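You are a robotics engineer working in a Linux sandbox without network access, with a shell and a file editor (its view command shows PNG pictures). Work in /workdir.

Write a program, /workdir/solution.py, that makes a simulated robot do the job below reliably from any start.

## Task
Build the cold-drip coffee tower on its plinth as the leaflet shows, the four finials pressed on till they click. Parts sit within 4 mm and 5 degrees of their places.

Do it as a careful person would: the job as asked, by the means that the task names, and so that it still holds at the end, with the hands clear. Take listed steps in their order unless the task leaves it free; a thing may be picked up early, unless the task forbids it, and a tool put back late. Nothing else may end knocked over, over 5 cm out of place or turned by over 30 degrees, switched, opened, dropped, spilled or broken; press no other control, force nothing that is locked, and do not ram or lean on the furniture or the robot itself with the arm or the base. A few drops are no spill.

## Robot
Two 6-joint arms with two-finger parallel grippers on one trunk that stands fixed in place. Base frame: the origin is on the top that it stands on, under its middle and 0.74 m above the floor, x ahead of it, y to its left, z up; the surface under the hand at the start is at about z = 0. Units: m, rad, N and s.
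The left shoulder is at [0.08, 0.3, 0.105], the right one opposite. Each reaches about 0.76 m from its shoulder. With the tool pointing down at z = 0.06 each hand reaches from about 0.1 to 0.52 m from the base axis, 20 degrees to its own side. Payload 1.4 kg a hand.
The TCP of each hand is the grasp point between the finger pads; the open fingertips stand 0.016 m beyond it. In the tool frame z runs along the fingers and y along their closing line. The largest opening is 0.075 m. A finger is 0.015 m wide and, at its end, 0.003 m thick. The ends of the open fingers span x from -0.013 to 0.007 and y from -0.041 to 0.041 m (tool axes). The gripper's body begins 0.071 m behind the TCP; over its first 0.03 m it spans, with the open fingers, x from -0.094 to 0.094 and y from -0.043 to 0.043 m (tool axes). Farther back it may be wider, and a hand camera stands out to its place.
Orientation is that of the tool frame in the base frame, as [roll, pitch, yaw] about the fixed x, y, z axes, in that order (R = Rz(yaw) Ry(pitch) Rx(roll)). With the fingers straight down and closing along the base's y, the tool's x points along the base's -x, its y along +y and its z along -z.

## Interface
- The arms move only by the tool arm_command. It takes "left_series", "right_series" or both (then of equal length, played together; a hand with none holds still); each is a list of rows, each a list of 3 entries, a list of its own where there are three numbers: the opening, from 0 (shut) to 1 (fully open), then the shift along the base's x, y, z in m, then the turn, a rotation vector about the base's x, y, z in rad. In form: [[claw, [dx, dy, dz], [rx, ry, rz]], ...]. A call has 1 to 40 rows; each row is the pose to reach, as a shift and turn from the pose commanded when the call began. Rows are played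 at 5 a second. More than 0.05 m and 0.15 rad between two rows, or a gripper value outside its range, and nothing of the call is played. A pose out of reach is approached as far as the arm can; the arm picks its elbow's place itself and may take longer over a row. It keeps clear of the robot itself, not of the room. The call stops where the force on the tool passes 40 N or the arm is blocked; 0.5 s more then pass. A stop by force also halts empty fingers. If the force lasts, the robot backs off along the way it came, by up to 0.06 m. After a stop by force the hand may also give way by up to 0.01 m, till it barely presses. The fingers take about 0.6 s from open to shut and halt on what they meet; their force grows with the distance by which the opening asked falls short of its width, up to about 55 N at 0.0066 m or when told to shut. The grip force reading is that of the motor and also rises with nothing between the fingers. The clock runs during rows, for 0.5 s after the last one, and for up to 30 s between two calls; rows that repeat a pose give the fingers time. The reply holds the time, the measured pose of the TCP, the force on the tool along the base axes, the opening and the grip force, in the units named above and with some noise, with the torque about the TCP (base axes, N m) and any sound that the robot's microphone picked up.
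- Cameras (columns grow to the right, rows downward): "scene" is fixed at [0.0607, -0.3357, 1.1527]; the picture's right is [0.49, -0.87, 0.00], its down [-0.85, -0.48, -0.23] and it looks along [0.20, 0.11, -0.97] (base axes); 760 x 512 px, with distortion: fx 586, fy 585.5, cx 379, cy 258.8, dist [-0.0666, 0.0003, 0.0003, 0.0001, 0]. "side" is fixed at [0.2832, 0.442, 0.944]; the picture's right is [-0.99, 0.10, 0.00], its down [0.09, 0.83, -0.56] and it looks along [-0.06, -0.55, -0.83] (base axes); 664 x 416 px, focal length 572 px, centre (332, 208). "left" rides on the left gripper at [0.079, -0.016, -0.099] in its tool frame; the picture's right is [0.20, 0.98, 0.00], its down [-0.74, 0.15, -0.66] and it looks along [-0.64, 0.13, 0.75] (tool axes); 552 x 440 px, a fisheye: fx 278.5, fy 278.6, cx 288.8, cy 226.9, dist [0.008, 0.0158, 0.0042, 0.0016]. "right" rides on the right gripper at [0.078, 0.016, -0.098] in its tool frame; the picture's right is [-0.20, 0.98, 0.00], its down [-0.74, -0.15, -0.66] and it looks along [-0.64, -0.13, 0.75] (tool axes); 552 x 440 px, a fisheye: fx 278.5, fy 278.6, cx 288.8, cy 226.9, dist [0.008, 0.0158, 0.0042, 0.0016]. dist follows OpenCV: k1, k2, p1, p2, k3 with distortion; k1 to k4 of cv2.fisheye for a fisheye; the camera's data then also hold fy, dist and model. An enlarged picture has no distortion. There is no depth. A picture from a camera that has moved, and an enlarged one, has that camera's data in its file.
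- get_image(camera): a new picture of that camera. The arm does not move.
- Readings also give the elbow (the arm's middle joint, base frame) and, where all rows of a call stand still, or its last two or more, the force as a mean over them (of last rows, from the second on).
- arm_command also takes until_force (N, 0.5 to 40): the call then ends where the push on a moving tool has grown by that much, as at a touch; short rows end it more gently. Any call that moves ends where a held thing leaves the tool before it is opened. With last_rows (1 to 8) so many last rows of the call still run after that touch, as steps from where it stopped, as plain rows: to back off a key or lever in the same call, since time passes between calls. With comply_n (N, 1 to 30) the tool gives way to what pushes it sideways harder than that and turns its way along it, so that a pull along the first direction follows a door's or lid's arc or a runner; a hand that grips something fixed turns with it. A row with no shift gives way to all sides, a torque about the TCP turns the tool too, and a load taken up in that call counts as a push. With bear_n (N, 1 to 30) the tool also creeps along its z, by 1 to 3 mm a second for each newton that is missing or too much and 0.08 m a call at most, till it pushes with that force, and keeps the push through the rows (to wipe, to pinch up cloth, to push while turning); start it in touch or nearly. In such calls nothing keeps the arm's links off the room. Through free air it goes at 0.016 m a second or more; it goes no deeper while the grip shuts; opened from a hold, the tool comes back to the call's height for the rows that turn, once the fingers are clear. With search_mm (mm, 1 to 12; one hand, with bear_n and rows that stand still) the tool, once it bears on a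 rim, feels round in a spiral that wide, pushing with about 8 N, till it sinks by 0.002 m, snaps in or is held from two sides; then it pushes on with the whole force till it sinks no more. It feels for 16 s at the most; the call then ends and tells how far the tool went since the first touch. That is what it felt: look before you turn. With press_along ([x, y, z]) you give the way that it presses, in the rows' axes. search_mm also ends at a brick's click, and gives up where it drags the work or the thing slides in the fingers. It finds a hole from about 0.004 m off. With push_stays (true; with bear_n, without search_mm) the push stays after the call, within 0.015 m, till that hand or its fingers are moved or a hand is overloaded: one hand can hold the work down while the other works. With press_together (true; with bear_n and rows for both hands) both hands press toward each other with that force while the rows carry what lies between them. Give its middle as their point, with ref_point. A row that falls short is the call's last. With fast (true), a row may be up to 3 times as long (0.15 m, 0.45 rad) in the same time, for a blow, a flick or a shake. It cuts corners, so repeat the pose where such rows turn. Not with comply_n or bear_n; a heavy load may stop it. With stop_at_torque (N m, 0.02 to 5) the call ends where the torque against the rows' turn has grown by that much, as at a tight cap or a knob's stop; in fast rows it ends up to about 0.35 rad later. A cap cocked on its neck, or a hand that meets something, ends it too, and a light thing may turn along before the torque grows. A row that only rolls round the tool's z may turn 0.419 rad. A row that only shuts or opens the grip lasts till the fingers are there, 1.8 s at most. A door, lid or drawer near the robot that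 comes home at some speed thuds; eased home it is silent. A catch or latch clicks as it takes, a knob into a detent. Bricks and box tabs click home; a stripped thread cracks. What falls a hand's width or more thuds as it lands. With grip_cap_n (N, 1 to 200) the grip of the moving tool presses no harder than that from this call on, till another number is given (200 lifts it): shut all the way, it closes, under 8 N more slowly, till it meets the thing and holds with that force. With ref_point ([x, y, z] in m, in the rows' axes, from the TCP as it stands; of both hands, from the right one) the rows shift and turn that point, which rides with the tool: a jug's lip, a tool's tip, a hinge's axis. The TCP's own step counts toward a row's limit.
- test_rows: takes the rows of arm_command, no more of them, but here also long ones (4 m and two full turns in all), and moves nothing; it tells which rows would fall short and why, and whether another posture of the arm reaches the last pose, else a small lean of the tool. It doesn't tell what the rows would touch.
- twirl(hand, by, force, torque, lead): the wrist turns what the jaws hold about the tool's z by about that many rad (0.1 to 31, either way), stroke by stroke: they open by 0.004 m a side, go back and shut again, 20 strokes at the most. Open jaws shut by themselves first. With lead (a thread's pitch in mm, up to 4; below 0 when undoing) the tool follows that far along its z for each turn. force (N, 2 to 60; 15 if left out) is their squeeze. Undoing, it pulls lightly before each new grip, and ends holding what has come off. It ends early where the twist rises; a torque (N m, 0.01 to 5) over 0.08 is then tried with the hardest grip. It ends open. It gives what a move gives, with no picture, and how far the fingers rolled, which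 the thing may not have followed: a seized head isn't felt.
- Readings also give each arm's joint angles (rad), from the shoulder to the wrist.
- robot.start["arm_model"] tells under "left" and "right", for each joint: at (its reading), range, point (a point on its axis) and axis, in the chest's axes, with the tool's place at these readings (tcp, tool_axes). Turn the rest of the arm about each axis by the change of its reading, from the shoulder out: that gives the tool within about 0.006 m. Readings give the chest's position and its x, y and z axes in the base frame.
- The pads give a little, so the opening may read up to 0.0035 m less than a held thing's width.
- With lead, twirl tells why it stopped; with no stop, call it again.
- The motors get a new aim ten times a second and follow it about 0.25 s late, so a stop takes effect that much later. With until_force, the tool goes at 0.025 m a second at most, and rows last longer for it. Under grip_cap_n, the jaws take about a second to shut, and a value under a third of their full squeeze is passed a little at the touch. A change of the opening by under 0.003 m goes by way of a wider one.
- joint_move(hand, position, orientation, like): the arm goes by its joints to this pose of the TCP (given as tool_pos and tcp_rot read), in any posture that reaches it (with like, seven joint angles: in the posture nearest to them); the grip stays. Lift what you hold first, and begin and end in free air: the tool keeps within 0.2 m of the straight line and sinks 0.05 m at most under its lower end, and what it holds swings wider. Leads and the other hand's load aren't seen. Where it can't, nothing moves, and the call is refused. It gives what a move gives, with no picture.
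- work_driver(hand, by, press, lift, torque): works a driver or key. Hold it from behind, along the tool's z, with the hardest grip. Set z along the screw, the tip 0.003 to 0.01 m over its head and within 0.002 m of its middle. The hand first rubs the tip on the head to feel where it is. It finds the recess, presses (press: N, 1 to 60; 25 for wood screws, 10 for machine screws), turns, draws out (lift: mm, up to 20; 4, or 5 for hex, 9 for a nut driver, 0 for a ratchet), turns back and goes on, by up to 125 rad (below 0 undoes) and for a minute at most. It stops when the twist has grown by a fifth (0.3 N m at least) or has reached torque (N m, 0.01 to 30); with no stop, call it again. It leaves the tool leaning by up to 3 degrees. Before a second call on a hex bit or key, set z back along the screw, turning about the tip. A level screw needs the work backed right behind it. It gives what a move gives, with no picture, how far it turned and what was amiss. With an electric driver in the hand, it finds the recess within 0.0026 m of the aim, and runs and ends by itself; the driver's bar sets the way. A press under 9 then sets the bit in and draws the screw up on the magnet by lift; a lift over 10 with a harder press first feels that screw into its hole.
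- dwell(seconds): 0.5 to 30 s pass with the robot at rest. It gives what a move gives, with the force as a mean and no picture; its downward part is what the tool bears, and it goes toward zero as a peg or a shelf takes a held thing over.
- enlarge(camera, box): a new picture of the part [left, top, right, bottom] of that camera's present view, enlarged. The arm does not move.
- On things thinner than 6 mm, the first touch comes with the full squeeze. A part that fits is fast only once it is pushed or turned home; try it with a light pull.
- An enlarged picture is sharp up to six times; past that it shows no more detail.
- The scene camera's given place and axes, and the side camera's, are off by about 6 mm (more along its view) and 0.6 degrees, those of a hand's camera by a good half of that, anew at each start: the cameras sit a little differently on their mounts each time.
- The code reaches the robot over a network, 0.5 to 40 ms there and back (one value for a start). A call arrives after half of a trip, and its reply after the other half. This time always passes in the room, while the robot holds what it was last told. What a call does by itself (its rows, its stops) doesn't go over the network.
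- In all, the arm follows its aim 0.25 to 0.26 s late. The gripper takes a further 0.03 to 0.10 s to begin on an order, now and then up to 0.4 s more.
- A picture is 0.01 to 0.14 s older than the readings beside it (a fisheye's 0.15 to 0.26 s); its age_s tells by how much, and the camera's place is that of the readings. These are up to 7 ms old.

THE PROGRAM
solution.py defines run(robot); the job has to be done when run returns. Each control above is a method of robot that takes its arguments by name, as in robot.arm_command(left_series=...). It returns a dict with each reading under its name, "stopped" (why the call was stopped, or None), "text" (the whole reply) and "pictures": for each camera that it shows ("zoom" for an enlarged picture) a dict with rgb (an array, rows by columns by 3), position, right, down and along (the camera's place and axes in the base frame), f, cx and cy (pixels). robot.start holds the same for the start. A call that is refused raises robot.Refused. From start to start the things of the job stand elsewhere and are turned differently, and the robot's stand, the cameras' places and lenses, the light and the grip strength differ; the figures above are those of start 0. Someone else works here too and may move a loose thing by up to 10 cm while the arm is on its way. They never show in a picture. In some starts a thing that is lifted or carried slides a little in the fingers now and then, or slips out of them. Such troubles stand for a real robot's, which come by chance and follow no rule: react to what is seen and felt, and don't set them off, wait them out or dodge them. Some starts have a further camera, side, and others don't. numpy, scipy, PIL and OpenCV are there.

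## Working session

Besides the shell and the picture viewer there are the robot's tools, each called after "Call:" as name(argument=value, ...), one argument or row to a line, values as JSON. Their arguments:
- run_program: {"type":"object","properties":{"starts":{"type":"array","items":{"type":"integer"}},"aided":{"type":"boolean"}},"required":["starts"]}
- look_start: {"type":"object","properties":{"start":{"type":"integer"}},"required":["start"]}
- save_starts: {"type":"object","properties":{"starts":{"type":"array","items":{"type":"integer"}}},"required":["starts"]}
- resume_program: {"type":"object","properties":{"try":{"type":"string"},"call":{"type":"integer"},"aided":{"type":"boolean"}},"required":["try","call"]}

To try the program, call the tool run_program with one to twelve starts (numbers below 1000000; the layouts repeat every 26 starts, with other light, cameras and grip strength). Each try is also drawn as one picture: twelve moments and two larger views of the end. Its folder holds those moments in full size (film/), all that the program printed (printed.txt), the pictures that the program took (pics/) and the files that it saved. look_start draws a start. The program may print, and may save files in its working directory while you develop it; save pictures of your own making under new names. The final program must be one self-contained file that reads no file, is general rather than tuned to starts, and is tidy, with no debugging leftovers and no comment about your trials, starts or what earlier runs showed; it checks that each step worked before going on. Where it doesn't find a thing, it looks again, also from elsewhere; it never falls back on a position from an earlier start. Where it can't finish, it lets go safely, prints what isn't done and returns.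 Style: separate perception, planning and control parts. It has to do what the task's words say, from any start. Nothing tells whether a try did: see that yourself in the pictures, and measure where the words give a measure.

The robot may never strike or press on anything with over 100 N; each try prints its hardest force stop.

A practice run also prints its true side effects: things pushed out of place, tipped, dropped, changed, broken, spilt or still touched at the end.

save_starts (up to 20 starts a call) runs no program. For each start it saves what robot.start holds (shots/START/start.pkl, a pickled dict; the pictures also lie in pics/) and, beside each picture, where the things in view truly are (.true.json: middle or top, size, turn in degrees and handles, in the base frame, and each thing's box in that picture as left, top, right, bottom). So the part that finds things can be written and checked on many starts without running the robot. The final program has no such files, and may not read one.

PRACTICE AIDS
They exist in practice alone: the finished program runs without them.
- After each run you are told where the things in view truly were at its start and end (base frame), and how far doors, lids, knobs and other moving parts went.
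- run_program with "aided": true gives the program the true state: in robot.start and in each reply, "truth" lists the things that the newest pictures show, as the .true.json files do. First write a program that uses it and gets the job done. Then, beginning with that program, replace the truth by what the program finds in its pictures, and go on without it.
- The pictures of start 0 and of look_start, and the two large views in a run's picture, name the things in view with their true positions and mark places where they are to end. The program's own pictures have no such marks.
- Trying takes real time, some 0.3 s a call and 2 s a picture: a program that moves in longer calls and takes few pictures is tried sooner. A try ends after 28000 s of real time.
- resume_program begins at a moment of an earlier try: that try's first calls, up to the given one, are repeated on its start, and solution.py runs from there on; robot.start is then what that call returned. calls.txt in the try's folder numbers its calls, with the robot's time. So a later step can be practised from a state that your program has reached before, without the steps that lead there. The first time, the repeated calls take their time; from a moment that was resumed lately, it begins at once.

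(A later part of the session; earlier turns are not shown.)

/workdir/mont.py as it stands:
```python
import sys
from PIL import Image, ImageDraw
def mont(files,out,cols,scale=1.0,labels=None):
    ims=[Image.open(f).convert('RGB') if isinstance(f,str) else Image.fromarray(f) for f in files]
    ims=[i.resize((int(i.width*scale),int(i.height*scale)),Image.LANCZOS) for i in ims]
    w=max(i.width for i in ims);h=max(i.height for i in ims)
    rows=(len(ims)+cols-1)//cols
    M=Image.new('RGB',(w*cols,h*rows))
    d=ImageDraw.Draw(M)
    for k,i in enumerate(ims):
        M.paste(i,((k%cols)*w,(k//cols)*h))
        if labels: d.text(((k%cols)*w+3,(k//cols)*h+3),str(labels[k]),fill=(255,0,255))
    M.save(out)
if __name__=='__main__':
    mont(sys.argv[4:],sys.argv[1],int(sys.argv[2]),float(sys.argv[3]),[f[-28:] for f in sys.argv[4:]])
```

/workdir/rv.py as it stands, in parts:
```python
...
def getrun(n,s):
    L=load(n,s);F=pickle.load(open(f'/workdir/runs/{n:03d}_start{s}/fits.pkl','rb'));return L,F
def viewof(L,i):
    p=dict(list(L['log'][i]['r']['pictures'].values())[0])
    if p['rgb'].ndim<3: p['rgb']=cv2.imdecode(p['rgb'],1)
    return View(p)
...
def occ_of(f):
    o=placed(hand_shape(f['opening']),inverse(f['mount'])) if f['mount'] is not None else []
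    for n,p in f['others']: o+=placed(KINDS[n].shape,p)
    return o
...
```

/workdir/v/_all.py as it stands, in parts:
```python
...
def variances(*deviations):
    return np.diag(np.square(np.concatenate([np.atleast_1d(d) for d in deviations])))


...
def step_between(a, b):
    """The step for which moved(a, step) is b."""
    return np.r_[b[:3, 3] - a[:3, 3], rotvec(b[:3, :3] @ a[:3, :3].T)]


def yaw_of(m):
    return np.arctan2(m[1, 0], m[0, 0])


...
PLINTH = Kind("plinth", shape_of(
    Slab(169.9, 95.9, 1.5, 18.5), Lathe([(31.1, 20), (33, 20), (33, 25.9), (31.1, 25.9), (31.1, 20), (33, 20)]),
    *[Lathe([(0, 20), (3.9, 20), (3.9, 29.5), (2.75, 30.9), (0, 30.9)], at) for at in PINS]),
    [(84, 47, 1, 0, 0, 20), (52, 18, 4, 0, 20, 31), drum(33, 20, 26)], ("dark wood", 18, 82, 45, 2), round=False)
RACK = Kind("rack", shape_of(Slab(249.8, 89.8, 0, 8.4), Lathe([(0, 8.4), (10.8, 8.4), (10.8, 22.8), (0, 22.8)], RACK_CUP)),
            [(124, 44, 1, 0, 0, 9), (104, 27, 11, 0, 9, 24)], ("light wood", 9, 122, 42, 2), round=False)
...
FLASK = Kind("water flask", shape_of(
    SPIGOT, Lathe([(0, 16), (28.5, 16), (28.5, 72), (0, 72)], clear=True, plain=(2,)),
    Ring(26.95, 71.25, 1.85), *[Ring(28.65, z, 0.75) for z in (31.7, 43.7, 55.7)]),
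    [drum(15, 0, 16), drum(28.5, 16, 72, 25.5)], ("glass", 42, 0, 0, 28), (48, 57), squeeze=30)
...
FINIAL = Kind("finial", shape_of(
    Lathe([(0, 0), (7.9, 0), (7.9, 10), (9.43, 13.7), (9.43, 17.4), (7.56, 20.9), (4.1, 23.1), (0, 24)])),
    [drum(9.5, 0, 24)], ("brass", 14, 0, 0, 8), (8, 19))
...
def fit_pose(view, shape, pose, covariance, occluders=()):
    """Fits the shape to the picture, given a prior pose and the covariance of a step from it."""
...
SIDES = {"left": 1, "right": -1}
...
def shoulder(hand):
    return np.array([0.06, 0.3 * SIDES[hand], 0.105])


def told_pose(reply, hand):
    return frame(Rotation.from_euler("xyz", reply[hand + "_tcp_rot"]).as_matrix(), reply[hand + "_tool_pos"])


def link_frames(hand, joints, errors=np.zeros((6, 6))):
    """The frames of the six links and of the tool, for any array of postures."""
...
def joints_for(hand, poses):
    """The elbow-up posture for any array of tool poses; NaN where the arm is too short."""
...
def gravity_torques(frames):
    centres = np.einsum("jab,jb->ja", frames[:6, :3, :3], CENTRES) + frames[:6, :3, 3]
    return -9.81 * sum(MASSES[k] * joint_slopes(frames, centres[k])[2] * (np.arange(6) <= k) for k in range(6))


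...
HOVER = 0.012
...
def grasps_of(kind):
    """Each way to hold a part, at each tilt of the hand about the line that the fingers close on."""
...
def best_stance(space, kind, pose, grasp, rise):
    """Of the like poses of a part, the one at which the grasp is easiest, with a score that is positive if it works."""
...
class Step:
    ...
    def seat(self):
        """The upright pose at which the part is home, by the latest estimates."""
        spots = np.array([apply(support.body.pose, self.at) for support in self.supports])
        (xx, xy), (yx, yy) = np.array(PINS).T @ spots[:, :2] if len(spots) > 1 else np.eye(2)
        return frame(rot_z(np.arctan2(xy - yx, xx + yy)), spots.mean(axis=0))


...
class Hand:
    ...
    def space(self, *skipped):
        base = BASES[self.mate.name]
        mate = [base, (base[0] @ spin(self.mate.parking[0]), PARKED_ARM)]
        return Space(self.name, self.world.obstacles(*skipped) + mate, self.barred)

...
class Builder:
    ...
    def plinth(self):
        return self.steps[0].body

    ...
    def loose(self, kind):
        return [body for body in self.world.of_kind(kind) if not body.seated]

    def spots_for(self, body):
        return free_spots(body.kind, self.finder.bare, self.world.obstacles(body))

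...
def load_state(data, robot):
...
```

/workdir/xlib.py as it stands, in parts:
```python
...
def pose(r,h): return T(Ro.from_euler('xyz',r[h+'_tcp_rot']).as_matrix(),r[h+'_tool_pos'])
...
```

```bash
cd /workdir && cat rec.py e7.py build.sh rv.py dev.py smoke.py
```

```text
import pickle as _pickle, time as _time, io as _io, base64 as _b64, zlib as _zlib
np.set_printoptions(precision=4, suppress=True, linewidth=200)


class Recorder:
    def __init__(self, robot):
        self._r, self.start, self.Refused, self.log, self.tag, self.truth = robot, robot.start, robot.Refused, [], None, None

    def __getattr__(self, name):
        def call(**k):
            if len(self.log) > _CAP[0]:
                _CAP[0] += 60
                raise RuntimeError('CAP')
            r = getattr(self._r, name)(**k)
            self.truth = r.get('truth') or self.truth
            keep = {**r, 'pictures': {n: {**p, 'rgb': cv2.imencode('.jpg', p['rgb'], [1, 95])[1]} for n, p in r.get('pictures', {}).items()}}
            self.log.append(dict(name=name, tag=self.tag, args=k, r=keep))
            return r
        return call

    def save(self):
        _pickle.dump(dict(start=self.start, log=self.log), open('log.pkl', 'wb'))


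_REC, _NOTES, _FITS, _BASE = [], [], [], [0]
_KINDS = [PLINTH, RACK, LEG, POST, SHELF, CARAFE, CYLINDER, FLASK, FILTER, NEEDLE, LID, FINIAL, LEAFLET]


def note(*a):
    _NOTES.append('%d ' % (len(_REC[0].log) if _REC else 0) + ' '.join(str(x) for x in a))


def note_fit(self, camera, view, body, fit, prior):
    if not _REC:
        return
    C = camera.locate(view)[0]
    _FITS.append(dict(call=len(_REC[0].log) - 1, cam=camera.name, kind=body.kind.name, pose=fit.pose, prior=prior, q=fit.quality, n=len(fit.points), held=bool(body.holder),
                      C=C, riders=0, mount=getattr(camera, 'mount', None), opening=getattr(camera, 'opening', 0), seated=body.seated,
                      others=[(b.kind.name, self.sighting(camera, b, view)[0]) for b in self.bodies if b is not body]))
    d = step_between(prior, fit.pose)
    note('    see', camera.name[:2], body.kind.name + '*' * bool(body.holder), '%.2f' % fit.quality, len(fit.points), (C[:3, :3] @ d[:3] * 1000).round(1), (C[:3, :3] @ d[3:] * 1000).round())


def note_truth(text, hand, step):
    T, w = _REC[0].truth, hand.world
    if not T:
        return
    def err(b):
        m = apply(w.placing(b)[0], b.kind.height / 2 * UP)
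        c = min((np.array(t['centre']) for t in T if abs(t['size'][2] - b.kind.height) < .0015), key=lambda c: np.linalg.norm(c - m), default=m * np.nan)
        return m - c
    base = np.mean([err(s.body) for s in step.supports], axis=0)
    note(text, 'belief-truth held', (err(hand.load) * 1000).round(1), 'support', (base * 1000).round(1))


class _P(_pickle.Pickler):
    def persistent_id(self, o):
        if isinstance(o, Recorder):
            return 'robot'
        if isinstance(o, Kind):
            return _KINDS.index(o)
        if isinstance(o, View):
            return ('view', {k: v for k, v in o.__dict__.items() if k in ('size', 'focal', 'centre', 'model', 'dist', 'told_pose')})
        if isinstance(o, (Builder, World, Finder, Hand, Arm, Step, Body, Belief, HandCamera, FixedCamera, Grasp)):
            if id(o) not in self.seen:
                self.seen[id(o)] = (len(self.seen), o)
            return ('obj', type(o).__name__, self.seen[id(o)][0])


def note_state(b):
    for h in b.hands.values():
        h.arm.reply = {k: v for k, v in h.arm.reply.items() if k not in ('pictures', 'truth')}
    f = _io.BytesIO()
    p = _P(f)
    p.seen, k = {}, 0
    p.dump(b)
    while k < len(p.seen):
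        p.dump(list(p.seen.values())[k][1].__dict__)
        k += 1
    open('state_%02d_%d.bin' % (sum(s.body is not None for s in b.steps), _BASE[0] + len(_REC[0].log)), 'wb').write(_zlib.compress(f.getvalue()))


def load_state(data, robot):
    objs = {}
    class U(_pickle.Unpickler):
        def persistent_load(self, i):
            if i == 'robot':
                return robot
            if isinstance(i, int):
                return _KINDS[i]
            if i[0] == 'view':
                v = object.__new__(View)
                v.__dict__.update(i[1])
                return v
            if i[2] not in objs:
                objs[i[2]] = object.__new__(globals()[i[1]])
            return objs[i[2]]
    u = U(_io.BytesIO(_zlib.decompress(data)))
    b, k = u.load(), 0
    while k < len(objs):
        objs[k].__dict__.update(u.load())
        k += 1
    return b


_STATE = None
_CAP = [1400]
def run(robot):
    import traceback
    robot = Recorder(robot)
    _REC.append(robot)
    b = None
    try:
        if _STATE:
            b = load_state(_b64.b64decode(_STATE[1]), robot)
            _BASE[0] = _STATE[0]
            for old, new in zip(b.steps, leaflet_steps()):
                old.at, old.depth, old.rise, old.play = new.at, new.depth, new.rise, new.play
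        else:
            b = Builder(robot)
            b.begin()
        b.build()
    except Exception:
        note(traceback.format_exc())
    try:
        b.finish()
        if not b.steps[-1].body:
            for c in b.world.fixed:
                b.world.picture(c)
    except Exception:
        note(traceback.format_exc())
    finally:
        robot.save()
        _pickle.dump(dict(fits=_FITS, bodies=[(x.kind.name, x.pose) for x in b.world.bodies], errors={h: c.errors for h, c in b.world.hands.items()}), open('fits.pkl', 'wb'))
        open('notes.txt', 'w').write('\n'.join(_NOTES) + '\n')
        print(sum(s.body is not None for s in b.steps), [n[:70] for n in _NOTES if 'MISHAP' in n or 'Trace' in n or 'LOST' in n][:6])
#!/bin/bash
# usage: build.sh [extra.py]  -> solution.py
cd /workdir; python3 - "$@" <<'P'
import glob,sys
fs=sorted(glob.glob('src/*.py'))+sys.argv[1:]
open('solution.py','w').write('\n\n\n'.join(open(f).read().strip('\n') for f in fs)+'\n')
P
python3 -m py_compile solution.py && wc -l solution.py
from dev import *
def getrun(n,s):
    L=load(n,s);F=pickle.load(open(f'/workdir/runs/{n:03d}_start{s}/fits.pkl','rb'));return L,F
def viewof(L,i):
    p=dict(list(L['log'][i]['r']['pictures'].values())[0])
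    if p['rgb'].ndim<3: p['rgb']=cv2.imdecode(p['rgb'],1)
    return View(p)
KINDS={k.name:k for k in (PLINTH,RACK,LEG,POST,SHELF,CARAFE,CYLINDER,FLASK,FILTER,NEEDLE,LID,FINIAL,LEAFLET)}
def occ_of(f):
    o=placed(hand_shape(f['opening']),inverse(f['mount'])) if f['mount'] is not None else []
    for n,p in f['others']: o+=placed(KINDS[n].shape,p)
    return o
def show(L,F,calls,out,cols=3,s=1,over=True):
    ims=[]
    for f in F['fits']:
        if f['call']+1 in calls:
            v=viewof(L,f['call']);im=cv2.resize(v.rgb,None,fx=s,fy=s,interpolation=cv2.INTER_CUBIC)
            if over: im=draw(v,KINDS[f['kind']].shape,f['pose'],occ_of(f) if not f['riders'] else (),im,s=s)
            cv2.putText(im,'%d %s %.2f'%(f['call']+1,f['kind'],f['q']),(5,20),0,.6,(0,0,255),2);ims.append(cv2.resize(im,(int(552*s),int(440*s))))
    while len(ims)%cols: ims.append(ims[0]*0)
    cv2.imwrite(out,np.vstack([np.hstack(ims[i:i+cols]) for i in range(0,len(ims),cols)])[...,::-1])
import glob,pickle,sys,time,os,json
os.environ.setdefault('OMP_NUM_THREADS','1')
_src=''.join(open(f).read()+'\n\n' for f in sorted(glob.glob('/workdir/src/*.py')))
_src+=open('/workdir/rec.py').read()
open('/workdir/v/_all.py','w').write(_src)
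exec(compile(_src,'/workdir/v/_all.py','exec'))
from mont import mont
import xlib as xl
np.set_printoptions(precision=4,suppress=True,linewidth=200)
def load(n,s='*'): return pickle.load(open(sorted(glob.glob(f'/workdir/runs/{n:03d}_start{s}/log.pkl'))[0],'rb'))
def pics(L,pre=''):
    return [(l['tag'],list(l['r']['pictures'].values())[0],l) for l in L['log'] if l['tag'] and l['tag'].startswith(pre) and l['r'].get('pictures')]
def draw(view,shape,pose,occ=(),im=None,col=(255,0,0),s=2,crop=False):
    if im is None: im=cv2.resize(view.rgb,None,fx=s,fy=s,interpolation=cv2.INTER_CUBIC)
    l=outline_of(view,shape,pose,occ)
    for u in (l.pixels+0.5)*s-0.5: cv2.circle(im,tuple(np.rint(u*8).astype(int).tolist()),8,col,-1,cv2.LINE_AA,3)
    if crop and len(l.pixels):
        a=np.maximum(l.pixels.min(0)*s-25,0).astype(int);b=(l.pixels.max(0)*s+25).astype(int);im=im[a[1]:b[1],a[0]:b[0]]
    return im
def cov_world(C,sig):
    R=np.kron(np.eye(2),C[:3,:3].T);return R@np.diag(np.square(sig))@R.T
def truth(s):
    T={}
    for f in glob.glob(f'/workdir/shots/{s}/pics/*.true.json'):
        for t in json.load(open(f))['things']: T[(t['name'],tuple(t['centre']))]=t
    return list(T.values())
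def start(s): return pickle.load(open(f'/workdir/shots/{s}/start.pkl','rb'))
def rack_of(T):
    n=[t for t in T if t['name']=='valve needle'][0];R=rot_z(np.radians(n['yaw']));return frame(R,np.r_[n['centre'][:2],0]-R@[.105,0,0])
SURV=[(8,0),(8,3),(8,9),(9,1),(9,2),(9,5),(9,7),(9,10),(9,12)]
KN={'wooden leg':LEG,'brass post':POST,'tower shelf':SHELF,'carafe':CARAFE,'narrow coffee cylinder':CYLINDER,'wide water flask':FLASK,'drip filter':FILTER,'valve needle':NEEDLE,'flask lid':LID}
def tpose(t): return frame(rot_z(np.radians(t['yaw'])),[*t['centre'][:2],t['foot_top_z'][0]])
class FakeSurvey:
    def __init__(s,r,n): s.L=load(r,n);s.start=s.L['start'];s.n=0
    def get_image(s,camera): return {'pictures':{camera:pics(s.L,'scene 1.7' if camera=='scene' else 'side')[0][1]}}
    def enlarge(s,camera,box):
        s.n+=1;c=np.array(box).reshape(2,2).mean(0);T=pics(s.L,'tile')
        t,p,l=min(T,key=lambda x:np.abs((np.array(x[2]['args']['box']).reshape(2,2).mean(0)-c)/[111,75]).max())
        tb=np.array(l['args']['box']).reshape(2,2);k=760/222;b=(np.array(box).reshape(2,2)-tb[0])*k
        if np.abs((tb.mean(0)-c)/[111,75]).max()>.8: return {'pictures':{'zoom':pics(s.L,'scene 1.7')[0][1]}}
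        b=np.clip(b,0,[760,511]).astype(int);return {'pictures':{'zoom':{**p,'rgb':p['rgb'][b[0,1]:b[1,1],b[0,0]:b[1,0]],'cx':p['cx']-b[0,0],'cy':p['cy']-b[0,1]}}}
from dev import *
import dev,traceback,copy
G=dev.__dict__
class Fake(FakeSurvey):
    class Refused(Exception): pass
    def __init__(s,r,n):
        super().__init__(r,n);s.aim={h:told_pose(s.start,h) for h in SIDES};s.q={h:joints_for(h,s.aim[h]) for h in SIDES};s.w={h:.075 for h in SIDES};s.t=0;s.calls=0;s.pics=0;s.log=[];s.truth=None;s.worst=(1,'')
    def reply(s):
        r={'stopped':None,'text':''}
        for h in SIDES:
            T=tool_pose(h,s.q[h]);r.update({h+'_tool_pos':T[:3,3],h+'_tcp_rot':Rotation.from_matrix(T[:3,:3]).as_euler('xyz'),h+'_grip_width':s.w[h],h+'_finger_force':0,h+'_force':0,h+'_joint angles':s.q[h]})
        return r
    def arm_command(s,grip_cap_n=None,**k):
        (key,rows),=k.items();h=key.split('_')[0];base=s.aim[h];H=s.b.hands[h];s.calls+=1;s.t+=len(rows)*.2+.5;s.log.append(0);s.b.calls=s.calls
        for o,d,r in rows:
            P=moved(base,np.r_[d,r]);st=step_between(s.aim[h],P)
            if np.linalg.norm(st[:3])>.05 or np.linalg.norm(st[3:])>.15: raise s.Refused('row too long %s'%st)
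            s.aim[h]=P;a=joints_for(h,P);F=link_frames(h,a);a=a-H.arm.weight*joint_slopes(F,F[6,:3,3])[2]/H.arm.STIFFNESS;f=H.arm.friction(a);s.q[h]=np.clip(s.q[h],a-f,a+f)
            s.w[h]=o*.075 if o>0 else H.grasp.width-.001
        r=s.reply()
        if H.load and H.load.kind is FINIAL and H.camera.tool()[2,3]>.19 and (tool_pose(h,s.q[h])@H.in_tool)[2,3]<.203+.003: r['heard']='snap'
        return r
    def joint_move(s,hand,position,orientation,like):
        s.aim[hand]=frame(Rotation.from_euler('xyz',orientation).as_matrix(),position);return s.reply()
    def test_rows(s,**k):
        assert len(list(k.values())[0])<=40
        return {'text':'every row is in reach'}
def fake_fit(view,shape,pose,cov,occ=()):
    l=outline_of(view,shape,pose,occ);rows=np.einsum('ni,nij->nj',l.normals,l.motion)*3
    return Fit(pose,rows.T@rows,np.zeros(6),.95,l.points)
def go(r,n,hook=None):
    t=time.time();R=Fake(r,n);G['_REC'][:]=[R];G['_NOTES'].clear();G['note_fit']=G['note_state']=lambda *a:None
    b=R.b=Builder(R);G['fit_pose']=real_fit
    try:
        b.begin();print(n,'missing',[k.name for k in b.finder.missing()],'plinth',b.plinth.pose[:2,3].round(2),'%.0fs'%(time.time()-t))
        G['fit_pose']=fake_fit;b.world.clutter=[]
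        for t_ in truth(n):
            k=KN.get(t_['name'])
            if k in b.finder.missing() and all(np.linalg.norm(x.pose[:2,3]-t_['centre'][:2])>.02 for x in b.world.of_kind(k)): b.world.add(k,tpose(t_),on_table(.002))
        def zoom(c,*a):
            R.pics+=1;v=copy.copy(c.lens)
            if c.name in SIDES: v.told_pose=tool_pose(c.name,c.joints)@c.told_mount
            return v
        b.world.zoom=zoom;b.finder.take_stock=lambda c:None
        if hook: hook(b,R)
        b.build()
    except Exception: print(traceback.format_exc()[-300:])
    b.finish()
    N=G['_NOTES'];print(' done',sum(s.body is not None for s in b.steps),'calls',R.calls,'pics',R.pics,'sim %.0f'%R.t,'cpu %.0f'%(time.time()-t),'noview',sum('second view False' in x for x in N))
    print('  ',' '.join('%s%s:%s/%s%s'%(x.split()[-6+1+0][:0],x.split('STEP ')[1].split()[-5 if 'True' in x else 0][0],x.split()[-4],x.split()[-3],'' if 'True' in x else '!') for x in N if 'STEP' in x))
    for x in N:
        if 'MISHAP' in x: print('  ',x[:150])
    open(f'/workdir/v/smoke{n}.txt','w').write('\n'.join(N));sys.stdout.flush()
    return b,R
real_fit=fit_pose
if __name__=='__main__':
    for r,n in SURV:
        if str(n) in sys.argv[1:]: go(r,n)
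```

```bash
cd /workdir && grep -v "see \|settle" runs/016_start54/notes.txt | cut -c1-170 | tail -42; ls runs/016_start54/ | tr '\n' ' ' | cut -c1-600
```

```text
705   before belief-truth held [ 58.4 369.7 214.7] support [-4.5  0.8 -0.4]
706   heard snap
706   entered -9.4 [  0.3  -0.5   9.4 -23.5 -41.8  22. ]
707   down [ 1.6 -0.3 -0.1 -1.   5.3  4.5] [-0.8, -0.2, 3.3]
708   home? 0.3 True
714   placed [True, True] [-0.5  0.6  0.2] 0.2
718 STEP finial right 0.69 36 0.019 True
728   grip finial 0.0179 51.9
741   second view True
743   before belief-truth held [ 22.8 370.1 215. ] support [-5.5  1.1 -0.1]
744   entered -8.9 [  0.6  -0.9   8.9  -6.5 -37.1  -0.9]
745   down [-2.8  0.6 -1.2  4.1 14.2 -9.3] [1.0, 1.1, 2.9]
747   heard snap
748   home? 0.4 True
754   placed [True, True] [0.  0.  0.2] 0.4
758 STEP finial right 0.7 30 0.019 True
768   grip finial 0.0179 51.6
775   upset right finial 0.71 0.80 [-0.2 -0.  -0.3 19.8 -4.  -8.1]
780   second view True
783   before belief-truth held [ 58.1 474.  214.4] support [-4.6  1.3 -0. ]
784   entered -9.0 [  0.5   0.2   9.    4.6 -35.8   7. ]
785   down [-1.9 -0.3 -0.9 -1.8 13.9 -7. ] [0.2, -0.1, 3.3]
787   heard snap
788   home? 0.1 True
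794   placed [True, True] [ 0.1 -0.3 -0.2] 0.4
796 Traceback (most recent call last):
  File "solution.py", line 2237, in run
    b.build()
    ~~~~~~~^^
  File "solution.py", line 2097, in build
    self.mount(step)
    ~~~~~~~~~~^^^^^^
  File "solution.py", line 2034, in mount
    hand = self.holder() or self.fetch(step)
                            ~~~~~~~~~~^^^^^^
  File "solution.py", line 2014, in fetch
    body, transfer = self.choose(step)
                     ~~~~~~~~~~~^^^^^^
  File "solution.py", line 2006, in choose
    raise Stuck(f"there is no way to take a {step.kind.name} to its seat")
<run_path>.Stuck: there is no way to take a finial to its seat

calls.txt film film.png fits.pkl log.pkl notes.txt pics printed.txt solution.py state_01_57.bin state_02_126.bin state_03_168.bin state_04_211.bin state_05_253.bin state_06_294.bin state_07_337.bin state_08_376.bin state_09_419.bin state_10_462.bin state_11_506.bin state_12_550.bin state_13_594.bin state_14_676.bin state_15_715.bin state_16_755.bin state_17_795.bin 
```

```bash
cd /workdir && grep -v "settle" runs/016_start68/notes.txt | cut -c1-170 | awk '/STEP valve/{f=1} f' | head -50; grep -c . runs/016_start68/notes.txt;  grep STEP runs/016_start68/notes.txt | cut -c1-80
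```

```text
883 STEP valve needle left 0.89 56 0.008 True
886     see le rack 0.78 78 [-2.7 -0.2  3.4] [ 4. 14. -4.]
887     see le valve needle 0.86 220 [ 1.9 -1.1 -1.6] [ -7. -12.   1.]
889     see le valve needle 0.87 238 [ 0.5 -0.5 -0. ] [-3. -3.  0.]
891     see le valve needle 0.88 223 [ 0.4 -0.2 -0.1] [-2. -0.  0.]
893   grip valve needle 0.007 49.5
894     see le valve needle* 0.82 186 [ 0.8 -0.3 -0.3] [-3.  0.  1.]
896     see le valve needle* 0.78 212 [-0.2  0.5  0.2] [ 3.  2. -0.]
900     see le valve needle* 0.81 213 [ 0.4 -0.1 -0.1] [-3. -5. -0.]
901     see le water flask 0.02 383 [1.4 0.1 2.2] [5. 5. 1.]
901   second view False
904     see le valve needle* 0.83 214 [0.  0.2 0.1] [-0. -2.  0.]
905     see le water flask 0.08 403 [-3.1 -1.5 -0.9] [-2. 10. -2.]
905   second view False
911 MISHAP row 1 steps farther than a row can; nothing moved
914 MISHAP row 1 steps farther than a row can; nothing moved
919 MISHAP row 1 steps farther than a row can; nothing moved
922 MISHAP row 1 steps farther than a row can; nothing moved
927 MISHAP row 1 steps farther than a row can; nothing moved
930 MISHAP row 1 steps farther than a row can; nothing moved
935 MISHAP row 1 steps farther than a row can; nothing moved
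938 MISHAP row 1 steps farther than a row can; nothing moved
941 Traceback (most recent call last):
  File "solution.py", line 2237, in run
    b.build()
    ~~~~~~~^^
  File "solution.py", line 2102, in build
    raise Stuck(f"the {step.kind.name} could not be seated")
<run_path>.Stuck: the valve needle could not be seated

748
62 STEP carafe right 1.18 8 0.057 True
102 STEP wooden leg right 1.04 30 0.017 True
143 STEP wooden leg right 0.97 30 0.017 True
211 STEP wooden leg left 1.11 16 0.017 True
254 STEP wooden leg left 0.96 24 0.017 True
309 STEP shelf right 0.91 8 0.058 True
353 STEP coffee cylinder right 1.11 16 0.048 True
400 STEP drip filter right 0.37 24 0.012 True
442 STEP brass post right 0.93 36 0.014 True
489 STEP brass post right 0.96 42 0.014 True
536 STEP brass post left 1.04 30 0.014 True
584 STEP brass post right 0.89 48 0.014 True
631 STEP shelf left 0.56 36 0.058 True
676 STEP finial right 0.7 30 0.019 True
715 STEP finial right 0.69 30 0.019 True
756 STEP finial right 0.72 30 0.019 True
796 STEP finial right 0.68 30 0.019 True
837 STEP water flask right 0.99 36 0.057 True
883 STEP valve needle left 0.89 56 0.008 True
```

```bash
cd /workdir && cat > k1.py <<'E'
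from dev import *
import dev
class R: pass
b=load_state(open('runs/016_start54/state_17_795.bin','rb').read(),R())
for x in b.world.bodies:
    if not x.seated: print(x.kind.name,x.pose[:3,3].round(3),round(np.degrees(yaw_of(x.pose))))
print(len(b.world.clutter),[ (c[0][:2,3].round(2).tolist(),c[1][0,2].round(3)) for c in b.world.clutter][:12])
st=[s for s in b.steps if not s.body][0];print(st.seat()[:3,3])
f=b.loose(FINIAL)[0]
for h in b.hands.values():
    h.barred=[]
    sp=h.space(f)
    print(h.name,h.parking.round(2))
    print(' src',[round(best_stance(sp,FINIAL,f.pose,g,.024)[0],2) for g in grasps_of(FINIAL)])
    print(' tgt',[round(best_stance(sp,FINIAL,st.seat(),g,st.rise+HOVER)[0],2) for g in grasps_of(FINIAL)])
print(len(b.spots_for(f)))
E
python3 k1.py; python3 - <<'E'
import cv2
im=cv2.imread('/workdir/runs/016_start54/film.png');print(im.shape)
E
```

```text
plinth [ 0.258 -0.308  0.   ] 90
leaflet [ 0.519 -0.307  0.001] 0
rack [ 0.396 -0.03   0.   ] -72
valve needle [ 0.428 -0.13   0.01 ] -72
water flask [ 0.139 -0.453 -0.   ] 0
lid [ 0.213 -0.729 -0.   ] 0
finial [ 0.128 -0.317 -0.   ] 0
40 [([0.47, 0.38], np.float64(0.052)), ([-0.11, 0.75], np.float64(0.046)), ([0.66, 0.57], np.float64(0.044)), ([0.62, 0.43], np.float64(0.041)), ([0.7, 0.49], np.float64(0.041)), ([0.59, 0.68], np.float64(0.038)), ([0.63, 0.49], np.float64(0.038)), ([0.58, 0.48], np.float64(0.036)), ([0.57, 0.61], np.float64(0.035)), ([0.75, 0.43], np.float64(0.035)), ([0.58, 0.39], np.float64(0.032)), ([0.33, 0.32], np.float64(0.03))]
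[ 0.2407 -0.2574  0.2021]
left [-1.25 -0.7   1.6   1.47  0.    0.  ]
 src [np.float64(-1.13), np.float64(-2.82), np.float64(-5.0), np.float64(-5.0), np.float64(-5.0), np.float64(-5.0), np.float64(-5.0), np.float64(-5.0), np.float64(-5.0), np.float64(-0.21), np.float64(-2.02), np.float64(-0.34), np.float64(-2.29), np.float64(-3.2), np.float64(-5.0)]
 tgt [np.float64(-5.0), np.float64(-5.0), np.float64(-5.0), np.float64(-5.0), np.float64(-5.0), np.float64(-5.0), np.float64(-5.0), np.float64(-5.0), np.float64(-5.0), np.float64(-5.0), np.float64(-5.0), np.float64(0.49), np.float64(0.57), np.float64(0.58), np.float64(0.49)]
right [-1.33 -0.7   1.6   1.47  0.    0.  ]
 src [np.float64(-0.03), np.float64(-0.08), np.float64(-0.24), np.float64(-0.38), np.float64(-0.26), np.float64(-0.14), np.float64(-0.14), np.float64(-0.02), np.float64(-0.19), np.float64(-1.25), np.float64(-2.54), np.float64(-3.51), np.float64(-4.21), np.float64(-4.77), np.float64(-5.41)]
 tgt [np.float64(-0.54), np.float64(-0.95), np.float64(-1.34), np.float64(-1.58), np.float64(-1.05), np.float64(-0.51), np.float64(0.06), np.float64(0.49), np.float64(0.7), np.float64(0.7), np.float64(0.69), np.float64(0.69), np.float64(0.67), np.float64(0.57), np.float64(0.16)]
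87
(1000, 1280, 3)
```

```bash
cd /workdir && awk '$1>=860 && $1<=912' runs/016_start68/notes.txt | cut -c1-150 | grep -v "see ri" | tail -32; sed -n 897,915p runs/016_start68/calls.txt | cut -c1-150
```

```text
865   before belief-truth held [ 1.6  1.7 -0.1] support [ 1.1  1.9 -0.1]
866   entered -12.7 [  1.2   2.1  12.7  38.1 -58.6  13.5]
867   down [-0.9  0.3 -0.  -6.   8.7 -2.9] [0.9, 1.1, 3.1]
871     see le shelf 0.66 247 [-0.  -0.3 -0. ] [-1. -3. -1.]
871     see le water flask* 0.61 564 [0.1 0.8 0.4] [ 2. -3.  0.]
871   second view True
871   home? 0.2 False
877     see le shelf 0.70 236 [ 0.1 -0.1 -0.2] [-1.  0.  0.]
877     see le water flask 0.61 677 [ 0.1  0.6 -0.2] [ 6. -2.  0.]
877   placed [True, True] [ 0.3 -0.2  0.4] 0.4
883 STEP valve needle left 0.89 56 0.008 True
886     see le rack 0.78 78 [-2.7 -0.2  3.4] [ 4. 14. -4.]
887     see le valve needle 0.86 220 [ 1.9 -1.1 -1.6] [ -7. -12.   1.]
889     see le valve needle 0.87 238 [ 0.5 -0.5 -0. ] [-3. -3.  0.]
891     see le valve needle 0.88 223 [ 0.4 -0.2 -0.1] [-2. -0.  0.]
892    settle 1.0 [ 0.3 -0.9 -0.8 -4.9 -5.5  0.9]
893   grip valve needle 0.007 49.5
894     see le valve needle* 0.82 186 [ 0.8 -0.3 -0.3] [-3.  0.  1.]
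896     see le valve needle* 0.78 212 [-0.2  0.5  0.2] [ 3.  2. -0.]
900     see le valve needle* 0.81 213 [ 0.4 -0.1 -0.1] [-3. -5. -0.]
901     see le water flask 0.02 383 [1.4 0.1 2.2] [5. 5. 1.]
901   second view False
904     see le valve needle* 0.83 214 [0.  0.2 0.1] [-0. -2.  0.]
905     see le water flask 0.08 403 [-3.1 -1.5 -0.9] [-2. 10. -2.]
905   second view False
906    settle 20.7 [-13.2  16.6 -40.4 116.3  67.3 -12.5]
907    settle 19.3 [-12.2  15.5 -37.4 118.1  68.4  -6.2]
908    settle 22.8 [-17.6  17.2 -35.8 127.5  81.8  -7.9]
909    settle 23.3 [-16.5  19.5 -35.6 140.9  80.8   9.7]
910    settle 24.1 [-14.6  22.5 -35.3 152.8  80.1  24.4]
911    settle 26.4 [-15.5  25.3 -35.2 163.6  83.4  32.1]
911 MISHAP row 1 steps farther than a row can; nothing moved
897 1023.2 s test_rows
898 1023.4 s test_rows
899 1028.4 s arm_command
900 1028.4 s enlarge
901 1028.7 s enlarge
902 1030.7 s arm_command
903 1034.3 s arm_command
904 1034.4 s enlarge
905 1034.7 s enlarge
906 1036.0 s arm_command
907 1038.2 s arm_command
908 1040.3 s arm_command
909 1042.5 s arm_command
910 1044.7 s arm_command
911 1046.8 s arm_command
912 1048.2 s arm_command
913 1048.3 s test_rows
914 1048.3 s test_rows
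915 1049.8 s arm_command
```

```bash
cd /workdir && cat > k1.py <<'E'
from dev import *
import dev
class R: pass
for f in ('01_57','13_594','14_676','15_715','17_795'):
    b=load_state(open(f'runs/016_start54/state_{f}.bin','rb').read(),R())
    print(f,[x.pose[:2,3].round(3).tolist() for x in b.world.bodies if x.kind is FINIAL and not x.seated])
b=load_state(open(f'runs/016_start54/state_01_57.bin','rb').read(),R())
f=min(b.loose(FINIAL),key=lambda x:np.linalg.norm(x.pose[:2,3]-[.128,-.317]))
for h in b.hands.values():
    h.barred=[]
    sp=h.space(f)
    print(' src',[float(round(best_stance(sp,FINIAL,f.pose,g,.024)[0],2)) for g in grasps_of(FINIAL)])
E
python3 k1.py; grep -v "see \|settle" runs/016_start54/notes.txt | cut -c1-130 | awk '$1>=594 && $1<=680'
```

```text
01_57 [[0.359, -0.254], [0.35, -0.803], [0.235, -0.156], [0.131, -0.315]]
13_594 [[0.357, -0.257], [0.347, -0.806], [0.233, -0.159], [0.129, -0.317]]
14_676 [[0.357, -0.257], [0.347, -0.806], [0.233, -0.159], [0.129, -0.317]]
15_715 [[0.357, -0.257], [0.346, -0.806], [0.129, -0.317]]
17_795 [[0.128, -0.317]]
 src [-1.15, -2.8, -5.0, -5.0, -5.0, -5.0, -5.0, -5.0, -0.3, -1.91, -1.93, -1.24, -1.91, -3.26, -0.17]
 src [-0.2, 0.08, 0.09, -0.08, -0.04, -0.27, -0.41, -0.17, -0.03, -1.04, -2.43, -3.44, -4.17, -4.75, -5.41]
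597 STEP shelf right 0.11 8 0.053 [ 0.375 -0.545]
607   grip shelf 0.0518 51.4
616   upset right shelf 0.21 0.95 [   1.    -1.8    9.  -377.6  155.8  109.9]
616 MISHAP a pose is out of reach
619 MISHAP the shelf sits in the fingers so that it cannot be put there
637 STEP shelf right 0.5 36 0.053 True
647   grip shelf 0.0515 51.6
660   second view True
662   before belief-truth held [-4.6  2.9  0.5] support [-5.2  1.3 -0.1]
663   entered -7.2 [  0.1   0.5   8.9 -15.  -52.7  -0.2]
664   down [ 0.6 -0.6 -3.8 -2.9 -7.  -2.9] [1.8, -0.5, 1.4]
665   down [-0.   0.1 -0.3 -2.1  7.1  3.8] [-0.6, 0.9, 2.9]
669   second view True
669   home? 1.0 False
675   placed [True, True] [-0.3 -0.2  0.2] 0.1
679 STEP finial right 0.68 30 0.019 True
```

View /workdir/runs/016_start54/film.png

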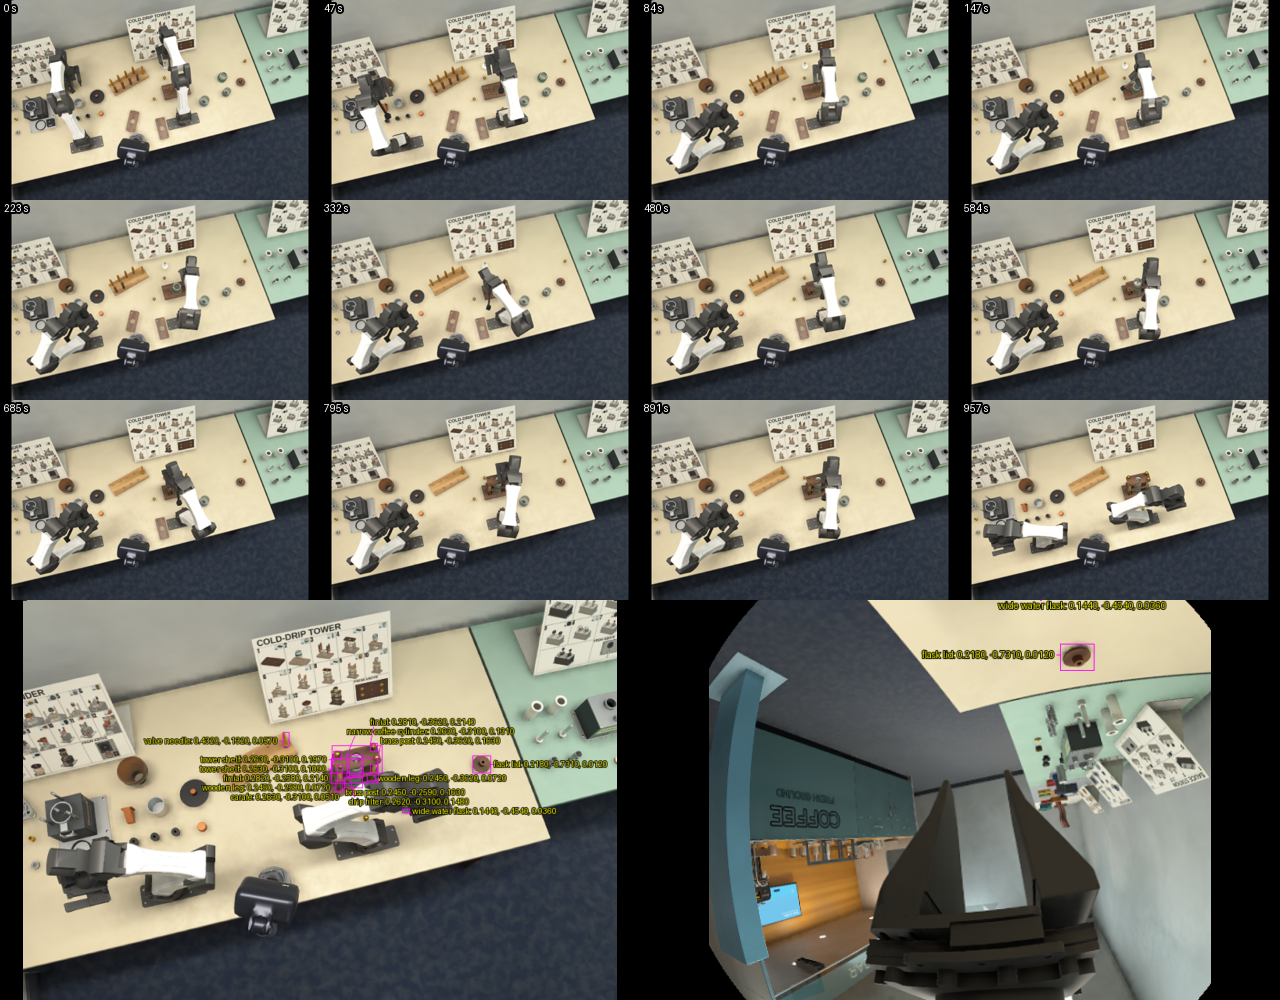

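```bash
cd /workdir && cat > k1.py <<'E'
from dev import *
import dev
class R: pass
for f in sorted(glob.glob('runs/01[46]_start*/state_01_*.bin')):
    b=load_state(open(f,'rb').read(),R())
    s=int(f.split('start')[1].split('/')[0])
    out=[]
    for x in b.world.bodies:
        if x.kind.patch and x.kind not in (PLINTH,RACK):
            d=min(np.linalg.norm(x.pose[:2,3]-shoulder(h)[:2]) for h in SIDES)
            if d<.125: out.append((x.kind.name,x.pose[:2,3].round(3).tolist(),float(round(d,3))))
    print(s,s%26,b.plinth.pose[:2,3].round(2),out)
E
python3 k1.py; grep STEP v/smoke2.txt | cut -c1-90 | tail -9
```

```text
26 0 [ 0.27 -0.2 ] []
27 1 [ 0.26 -0.01] []
28 2 [ 0.26 -0.31] [('finial', [0.127, -0.313], 0.068)]
29 3 [0.21 0.09] []
30 4 [ 0.25 -0.21] [('finial', [0.125, -0.375], 0.099)]
31 5 [ 0.26 -0.11] [('lid', [0.164, -0.249], 0.116)]
32 6 [ 0.26 -0.1 ] [('finial', [0.121, -0.395], 0.113)]
33 7 [ 0.25 -0.21] []
34 8 [ 0.26 -0.01] []
35 9 [ 0.26 -0.17] []
36 10 [0.26 0.04] []
37 11 [ 0.26 -0.21] [('carafe', [0.159, -0.307], 0.099)]
53 1 [ 0.26 -0.01] []
54 2 [ 0.26 -0.31] [('finial', [0.131, -0.315], 0.072)]
55 3 [0.21 0.09] []
57 5 [ 0.26 -0.11] [('lid', [0.166, -0.248], 0.118)]
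58 6 [ 0.26 -0.1 ] [('finial', [0.122, -0.392], 0.111)]
60 8 [ 0.26 -0.01] []
64 12 [ 0.27 -0.41] [('carafe', [0.157, -0.322], 0.1)]
65 13 [ 0.26 -0.11] [('finial', [0.16, -0.355], 0.114)]
66 14 [ 0.27 -0.31] []
67 15 [ 0.26 -0.41] []
68 16 [ 0.26 -0.11] [('lid', [0.162, -0.337], 0.108)]
69 17 [ 0.26 -0.31] []
222 STEP shelf right 0.56 36 0.053 True
238 STEP finial right 0.7 30 0.019 True
253 STEP finial right 0.69 36 0.019 True
268 STEP finial right 0.7 30 0.019 True
293 STEP finial left 0.27 20 0.019 [0.195 0.13 ]
308 STEP finial right 0.69 36 0.019 True
324 STEP water flask right 0.57 48 0.057 True
340 STEP valve needle right 0.88 56 0.008 True
357 STEP lid right 0.32 42 0.022 True
```

```bash
cd /workdir && cat > k2.py <<'E'
from rv import *
L,F=getrun(16,68)
for f in F['fits']:
    if f['call']+1 in (901,905) and f['kind']=='water flask':
        v=viewof(L,f['call']);print(v.size,v.focal,f['prior'][:3,3].round(3))
        for s in (.004,.008,.015):
            fit=fit_pose(v,FLASK.shape,f['prior'],variances([s]*3,[.03]*3),occ_of(f))
            d=step_between(f['prior'],fit.pose);print(s,round(fit.quality,2),(f['C'][:3,:3]@d[:3]*1000).round(1),(f['C'][:3,:3]@d[3:]*1000).round())
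for i in (230,275,560,660,888,898,902):
    for j in range(i,i-6,-1):
        r=L['log'][j]['r']
        if 'left_joint angles' in r:
            q=joints_for('left',told_pose(r,'left'));print(j,q.round(2),np.round(r['left_joint angles'],2),np.round(r['left_tool_pos'],3),gravity_torques(link_frames('left',q)).round(2));break
print(F['errors']['left'][:36].reshape(6,6).round(3));print(F['errors']['left'][36:].reshape(5,6).round(3))
for i in range(896,911):
    r=L['log'][i]['r']
    if 'left_force' in r: print(i+1,L['log'][i]['name'],r['left_force'],np.round(r['left_tool_pos'],3),[t['centre'] for t in r.get('truth',[]) if t['name']=='valve needle'])
E
python3 k2.py
```

```text
[552 552] [680.2 680.2] [ 0.017 -0.175  0.117]
0.004 0.46 [-11.5  -9.   -1. ] [ 49. -90.   0.]
0.008 0.74 [-12.9  -2.1   4.4] [  35. -180.    1.]
0.015 0.74 [-12.6  -3.    3.7] [  39. -172.    0.]
[552 552] [550. 550.] [ 0.024 -0.15   0.091]
0.004 0.75 [-17.6  -5.1  -0.2] [ -2. -52.   0.]
0.008 0.75 [-17.6  -5.1  -0.2] [ -2. -52.   0.]
0.015 0.75 [-17.6  -5.1  -0.2] [ -2. -52.   0.]
230 [-1.04  0.5   1.2   1.14  0.01  0.06] [ 1.04  0.5   0.    1.2   1.14  1.56 -0.06] [ 0.276 -0.067  0.123] [-0.    9.37  5.62  0.57 -0.01  0.  ]
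275 [-1.18  0.37  1.38  1.12 -0.34 -0.96] [1.18 0.37 0.   1.39 1.12 1.91 0.96] [ 0.236 -0.068  0.125] [-0.    8.45  5.61  0.52  0.16  0.  ]
560 [-1.03  0.28  1.19  1.1   0.01  0.01] [ 1.03  0.28  0.    1.2   1.1   1.56 -0.01] [ 0.277 -0.063  0.216] [-0.    7.84  5.66  0.92 -0.    0.  ]
659 [-1.05  0.4   1.02  1.12  0.29  0.43] [ 1.05  0.4   0.    1.02  1.12  1.28 -0.42] [ 0.261 -0.112  0.225] [-0.    8.63  5.58  0.95 -0.11 -0.  ]
887 [-0.6  -0.03  2.11  0.05  0.05  0.03] [ 0.6  -0.03  0.    2.11  0.05  1.52 -0.03] [0.415 0.048 0.136] [-0.    6.11  6.32  1.34 -0.01 -0.  ]
898 [-1.13  0.29  0.73  1.12 -0.08 -0.06] [1.13 0.29 0.   0.73 1.12 1.66 0.06] [ 0.262 -0.105  0.371] [-0.    7.01  4.76  1.34  0.02 -0.  ]
902 [-1.14  0.08  1.21  0.71 -0.09 -0.06] [1.14 0.08 0.   1.21 0.71 1.66 0.06] [ 0.261 -0.114  0.354] [-0.    6.35  5.73  1.42  0.02  0.  ]
[[ 0.007  0.002 -0.004  0.008 -0.021  0.015]
 [ 0.001 -0.    -0.001 -0.005  0.005 -0.001]
 [ 0.    -0.    -0.    -0.     0.008  0.   ]
 [ 0.    -0.     0.    -0.003  0.039 -0.003]
 [-0.    -0.    -0.001  0.001 -0.001 -0.016]
 [-0.004  0.    -0.001  0.002 -0.004 -0.001]]
[[ 0.     0.    -0.    -0.005 -0.004 -0.   ]
 [ 0.     0.006  0.     0.001 -0.004 -0.   ]
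 [-0.003 -0.    -0.    -0.001 -0.001 -0.   ]
 [-0.004  0.003  0.001 -0.002  0.01  -0.   ]
 [ 0.     0.    -0.     0.    -0.     0.   ]]
899 arm_command [1.2, 2.6, -4.5] [ 0.262 -0.105  0.371] [[0.269, -0.106, 0.311]]
902 arm_command [1.9, -2.6, 3.1] [ 0.259 -0.108  0.366] [[0.267, -0.109, 0.305]]
903 arm_command [1.2, -1.1, 7.0] [ 0.261 -0.114  0.354] [[0.273, -0.121, 0.295]]
906 arm_command [-0.2, 0.1, -1.3] [ 0.264 -0.113  0.356] [[0.274, -0.121, 0.296]]
907 arm_command [0.4, 0.6, 2.5] [ 0.263 -0.112  0.353] [[0.274, -0.119, 0.294]]
908 arm_command [1.5, -1.7, 6.4] [ 0.268 -0.112  0.351] [[0.28, -0.12, 0.293]]
909 arm_command [1.5, 1.3, 1.1] [ 0.267 -0.113  0.351] [[0.28, -0.122, 0.293]]
910 arm_command [0.7, 0.9, 1.2] [ 0.265 -0.115  0.35 ] [[0.278, -0.124, 0.292]]
911 arm_command [0.9, 0.0, 2.1] [ 0.266 -0.117  0.35 ] [[0.279, -0.127, 0.292]]
```

```bash
cd /workdir && cat > k2.py <<'E'
from rv import *
L,F=getrun(16,68)
for i in (894,898,901,902,905):
    r=L['log'][i]['r'];a=L['log'][i]['args']
    q=joints_for('left',told_pose(r,'left'));print(i+1,q.round(2),len(a['left_series']),np.round(a['left_series'][-1][1],3),np.round(a['left_series'][-1][2],3),r['left_torque'],np.round(r['left_elbow'],3))
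print([ (t['name'],t['centre']) for t in r['truth'] if t['name'] in('wide water flask','valve needle')])
print([t for t in r['truth'] if t['name']=='valve needle'])
print(np.round(r['right_joint angles'],2),r['right_tool_pos'])
for f in F['fits']:
    if f['call']+1 in (900,901,904,905): print(f['call']+1,f['kind'],(f['C']@f['pose'])[:3,3].round(3),(f['C']@f['pose'])[:3,2].round(3),f['C'][:3,3].round(3))
E
python3 k2.py; ls runs/016_start68/film | tr '\n' ' '
```

```text
895 [-0.6  -0.02  2.11  0.06  0.05  0.03] 8 [0.001 0.    0.034] [-0.011 -0.015 -0.   ] [0.0, -0.06, -0.01] [0.071 0.292 0.369]
899 [-1.13  0.29  0.73  1.12 -0.08 -0.06] 22 [-0.159 -0.156  0.226] [ 0.004  0.025 -0.38 ] [0.0, -0.1, -0.05] [0.1   0.214 0.358]
902 [-1.14  0.25  0.82  1.05 -0.08 -0.06] 5 [-0.005 -0.    -0.   ] [-0.032 -0.004 -0.018] [0.03, -0.07, 0.02] [0.096 0.221 0.36 ]
903 [-1.14  0.08  1.21  0.71 -0.09 -0.06] 15 [-0.    -0.001 -0.049] [ 0.    -0.001 -0.002] [0.09, -0.08, 0.01] [0.077 0.263 0.368]
906 [-1.14  0.08  1.21  0.7  -0.09 -0.06] 2 [ 0.01  -0.004  0.033] [-0.099 -0.064  0.022] [-0.02, -0.03, 0.04] [0.077 0.263 0.368]
[('wide water flask', [0.249, -0.109, 0.223]), ('valve needle', [0.274, -0.121, 0.296])]
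[{'name': 'valve needle', 'centre': [0.274, -0.121, 0.296], 'size': [0.018, 0.018, 0.094], 'yaw': -89.0, 'tilt': 8, 'foot_top_z': [0.247, 0.344]}]
[-0.52 -0.7   0.    1.61  1.47  1.59  0.02] [0.1811, -0.3718, 0.3011]
900 valve needle [ 0.271 -0.104  0.264] [-0.009 -0.007  1.   ] [0.19  0.002 0.35 ]
901 water flask [ 0.266 -0.108  0.188] [ 0.008 -0.001  1.   ] [0.19  0.002 0.35 ]
904 valve needle [ 0.277 -0.125  0.246] [-0.065  0.117  0.991] [ 0.192 -0.009  0.314]
905 water flask [ 0.261 -0.11   0.185] [0.013 0.005 1.   ] [ 0.192 -0.009  0.314]
00_0s.png 01_42s.png 02_114s.png 03_181s.png 04_270s.png 05_388s.png 06_548s.png 07_655s.png 08_758s.png 09_851s.png 10_1005s.png 11_1072s.png 
```

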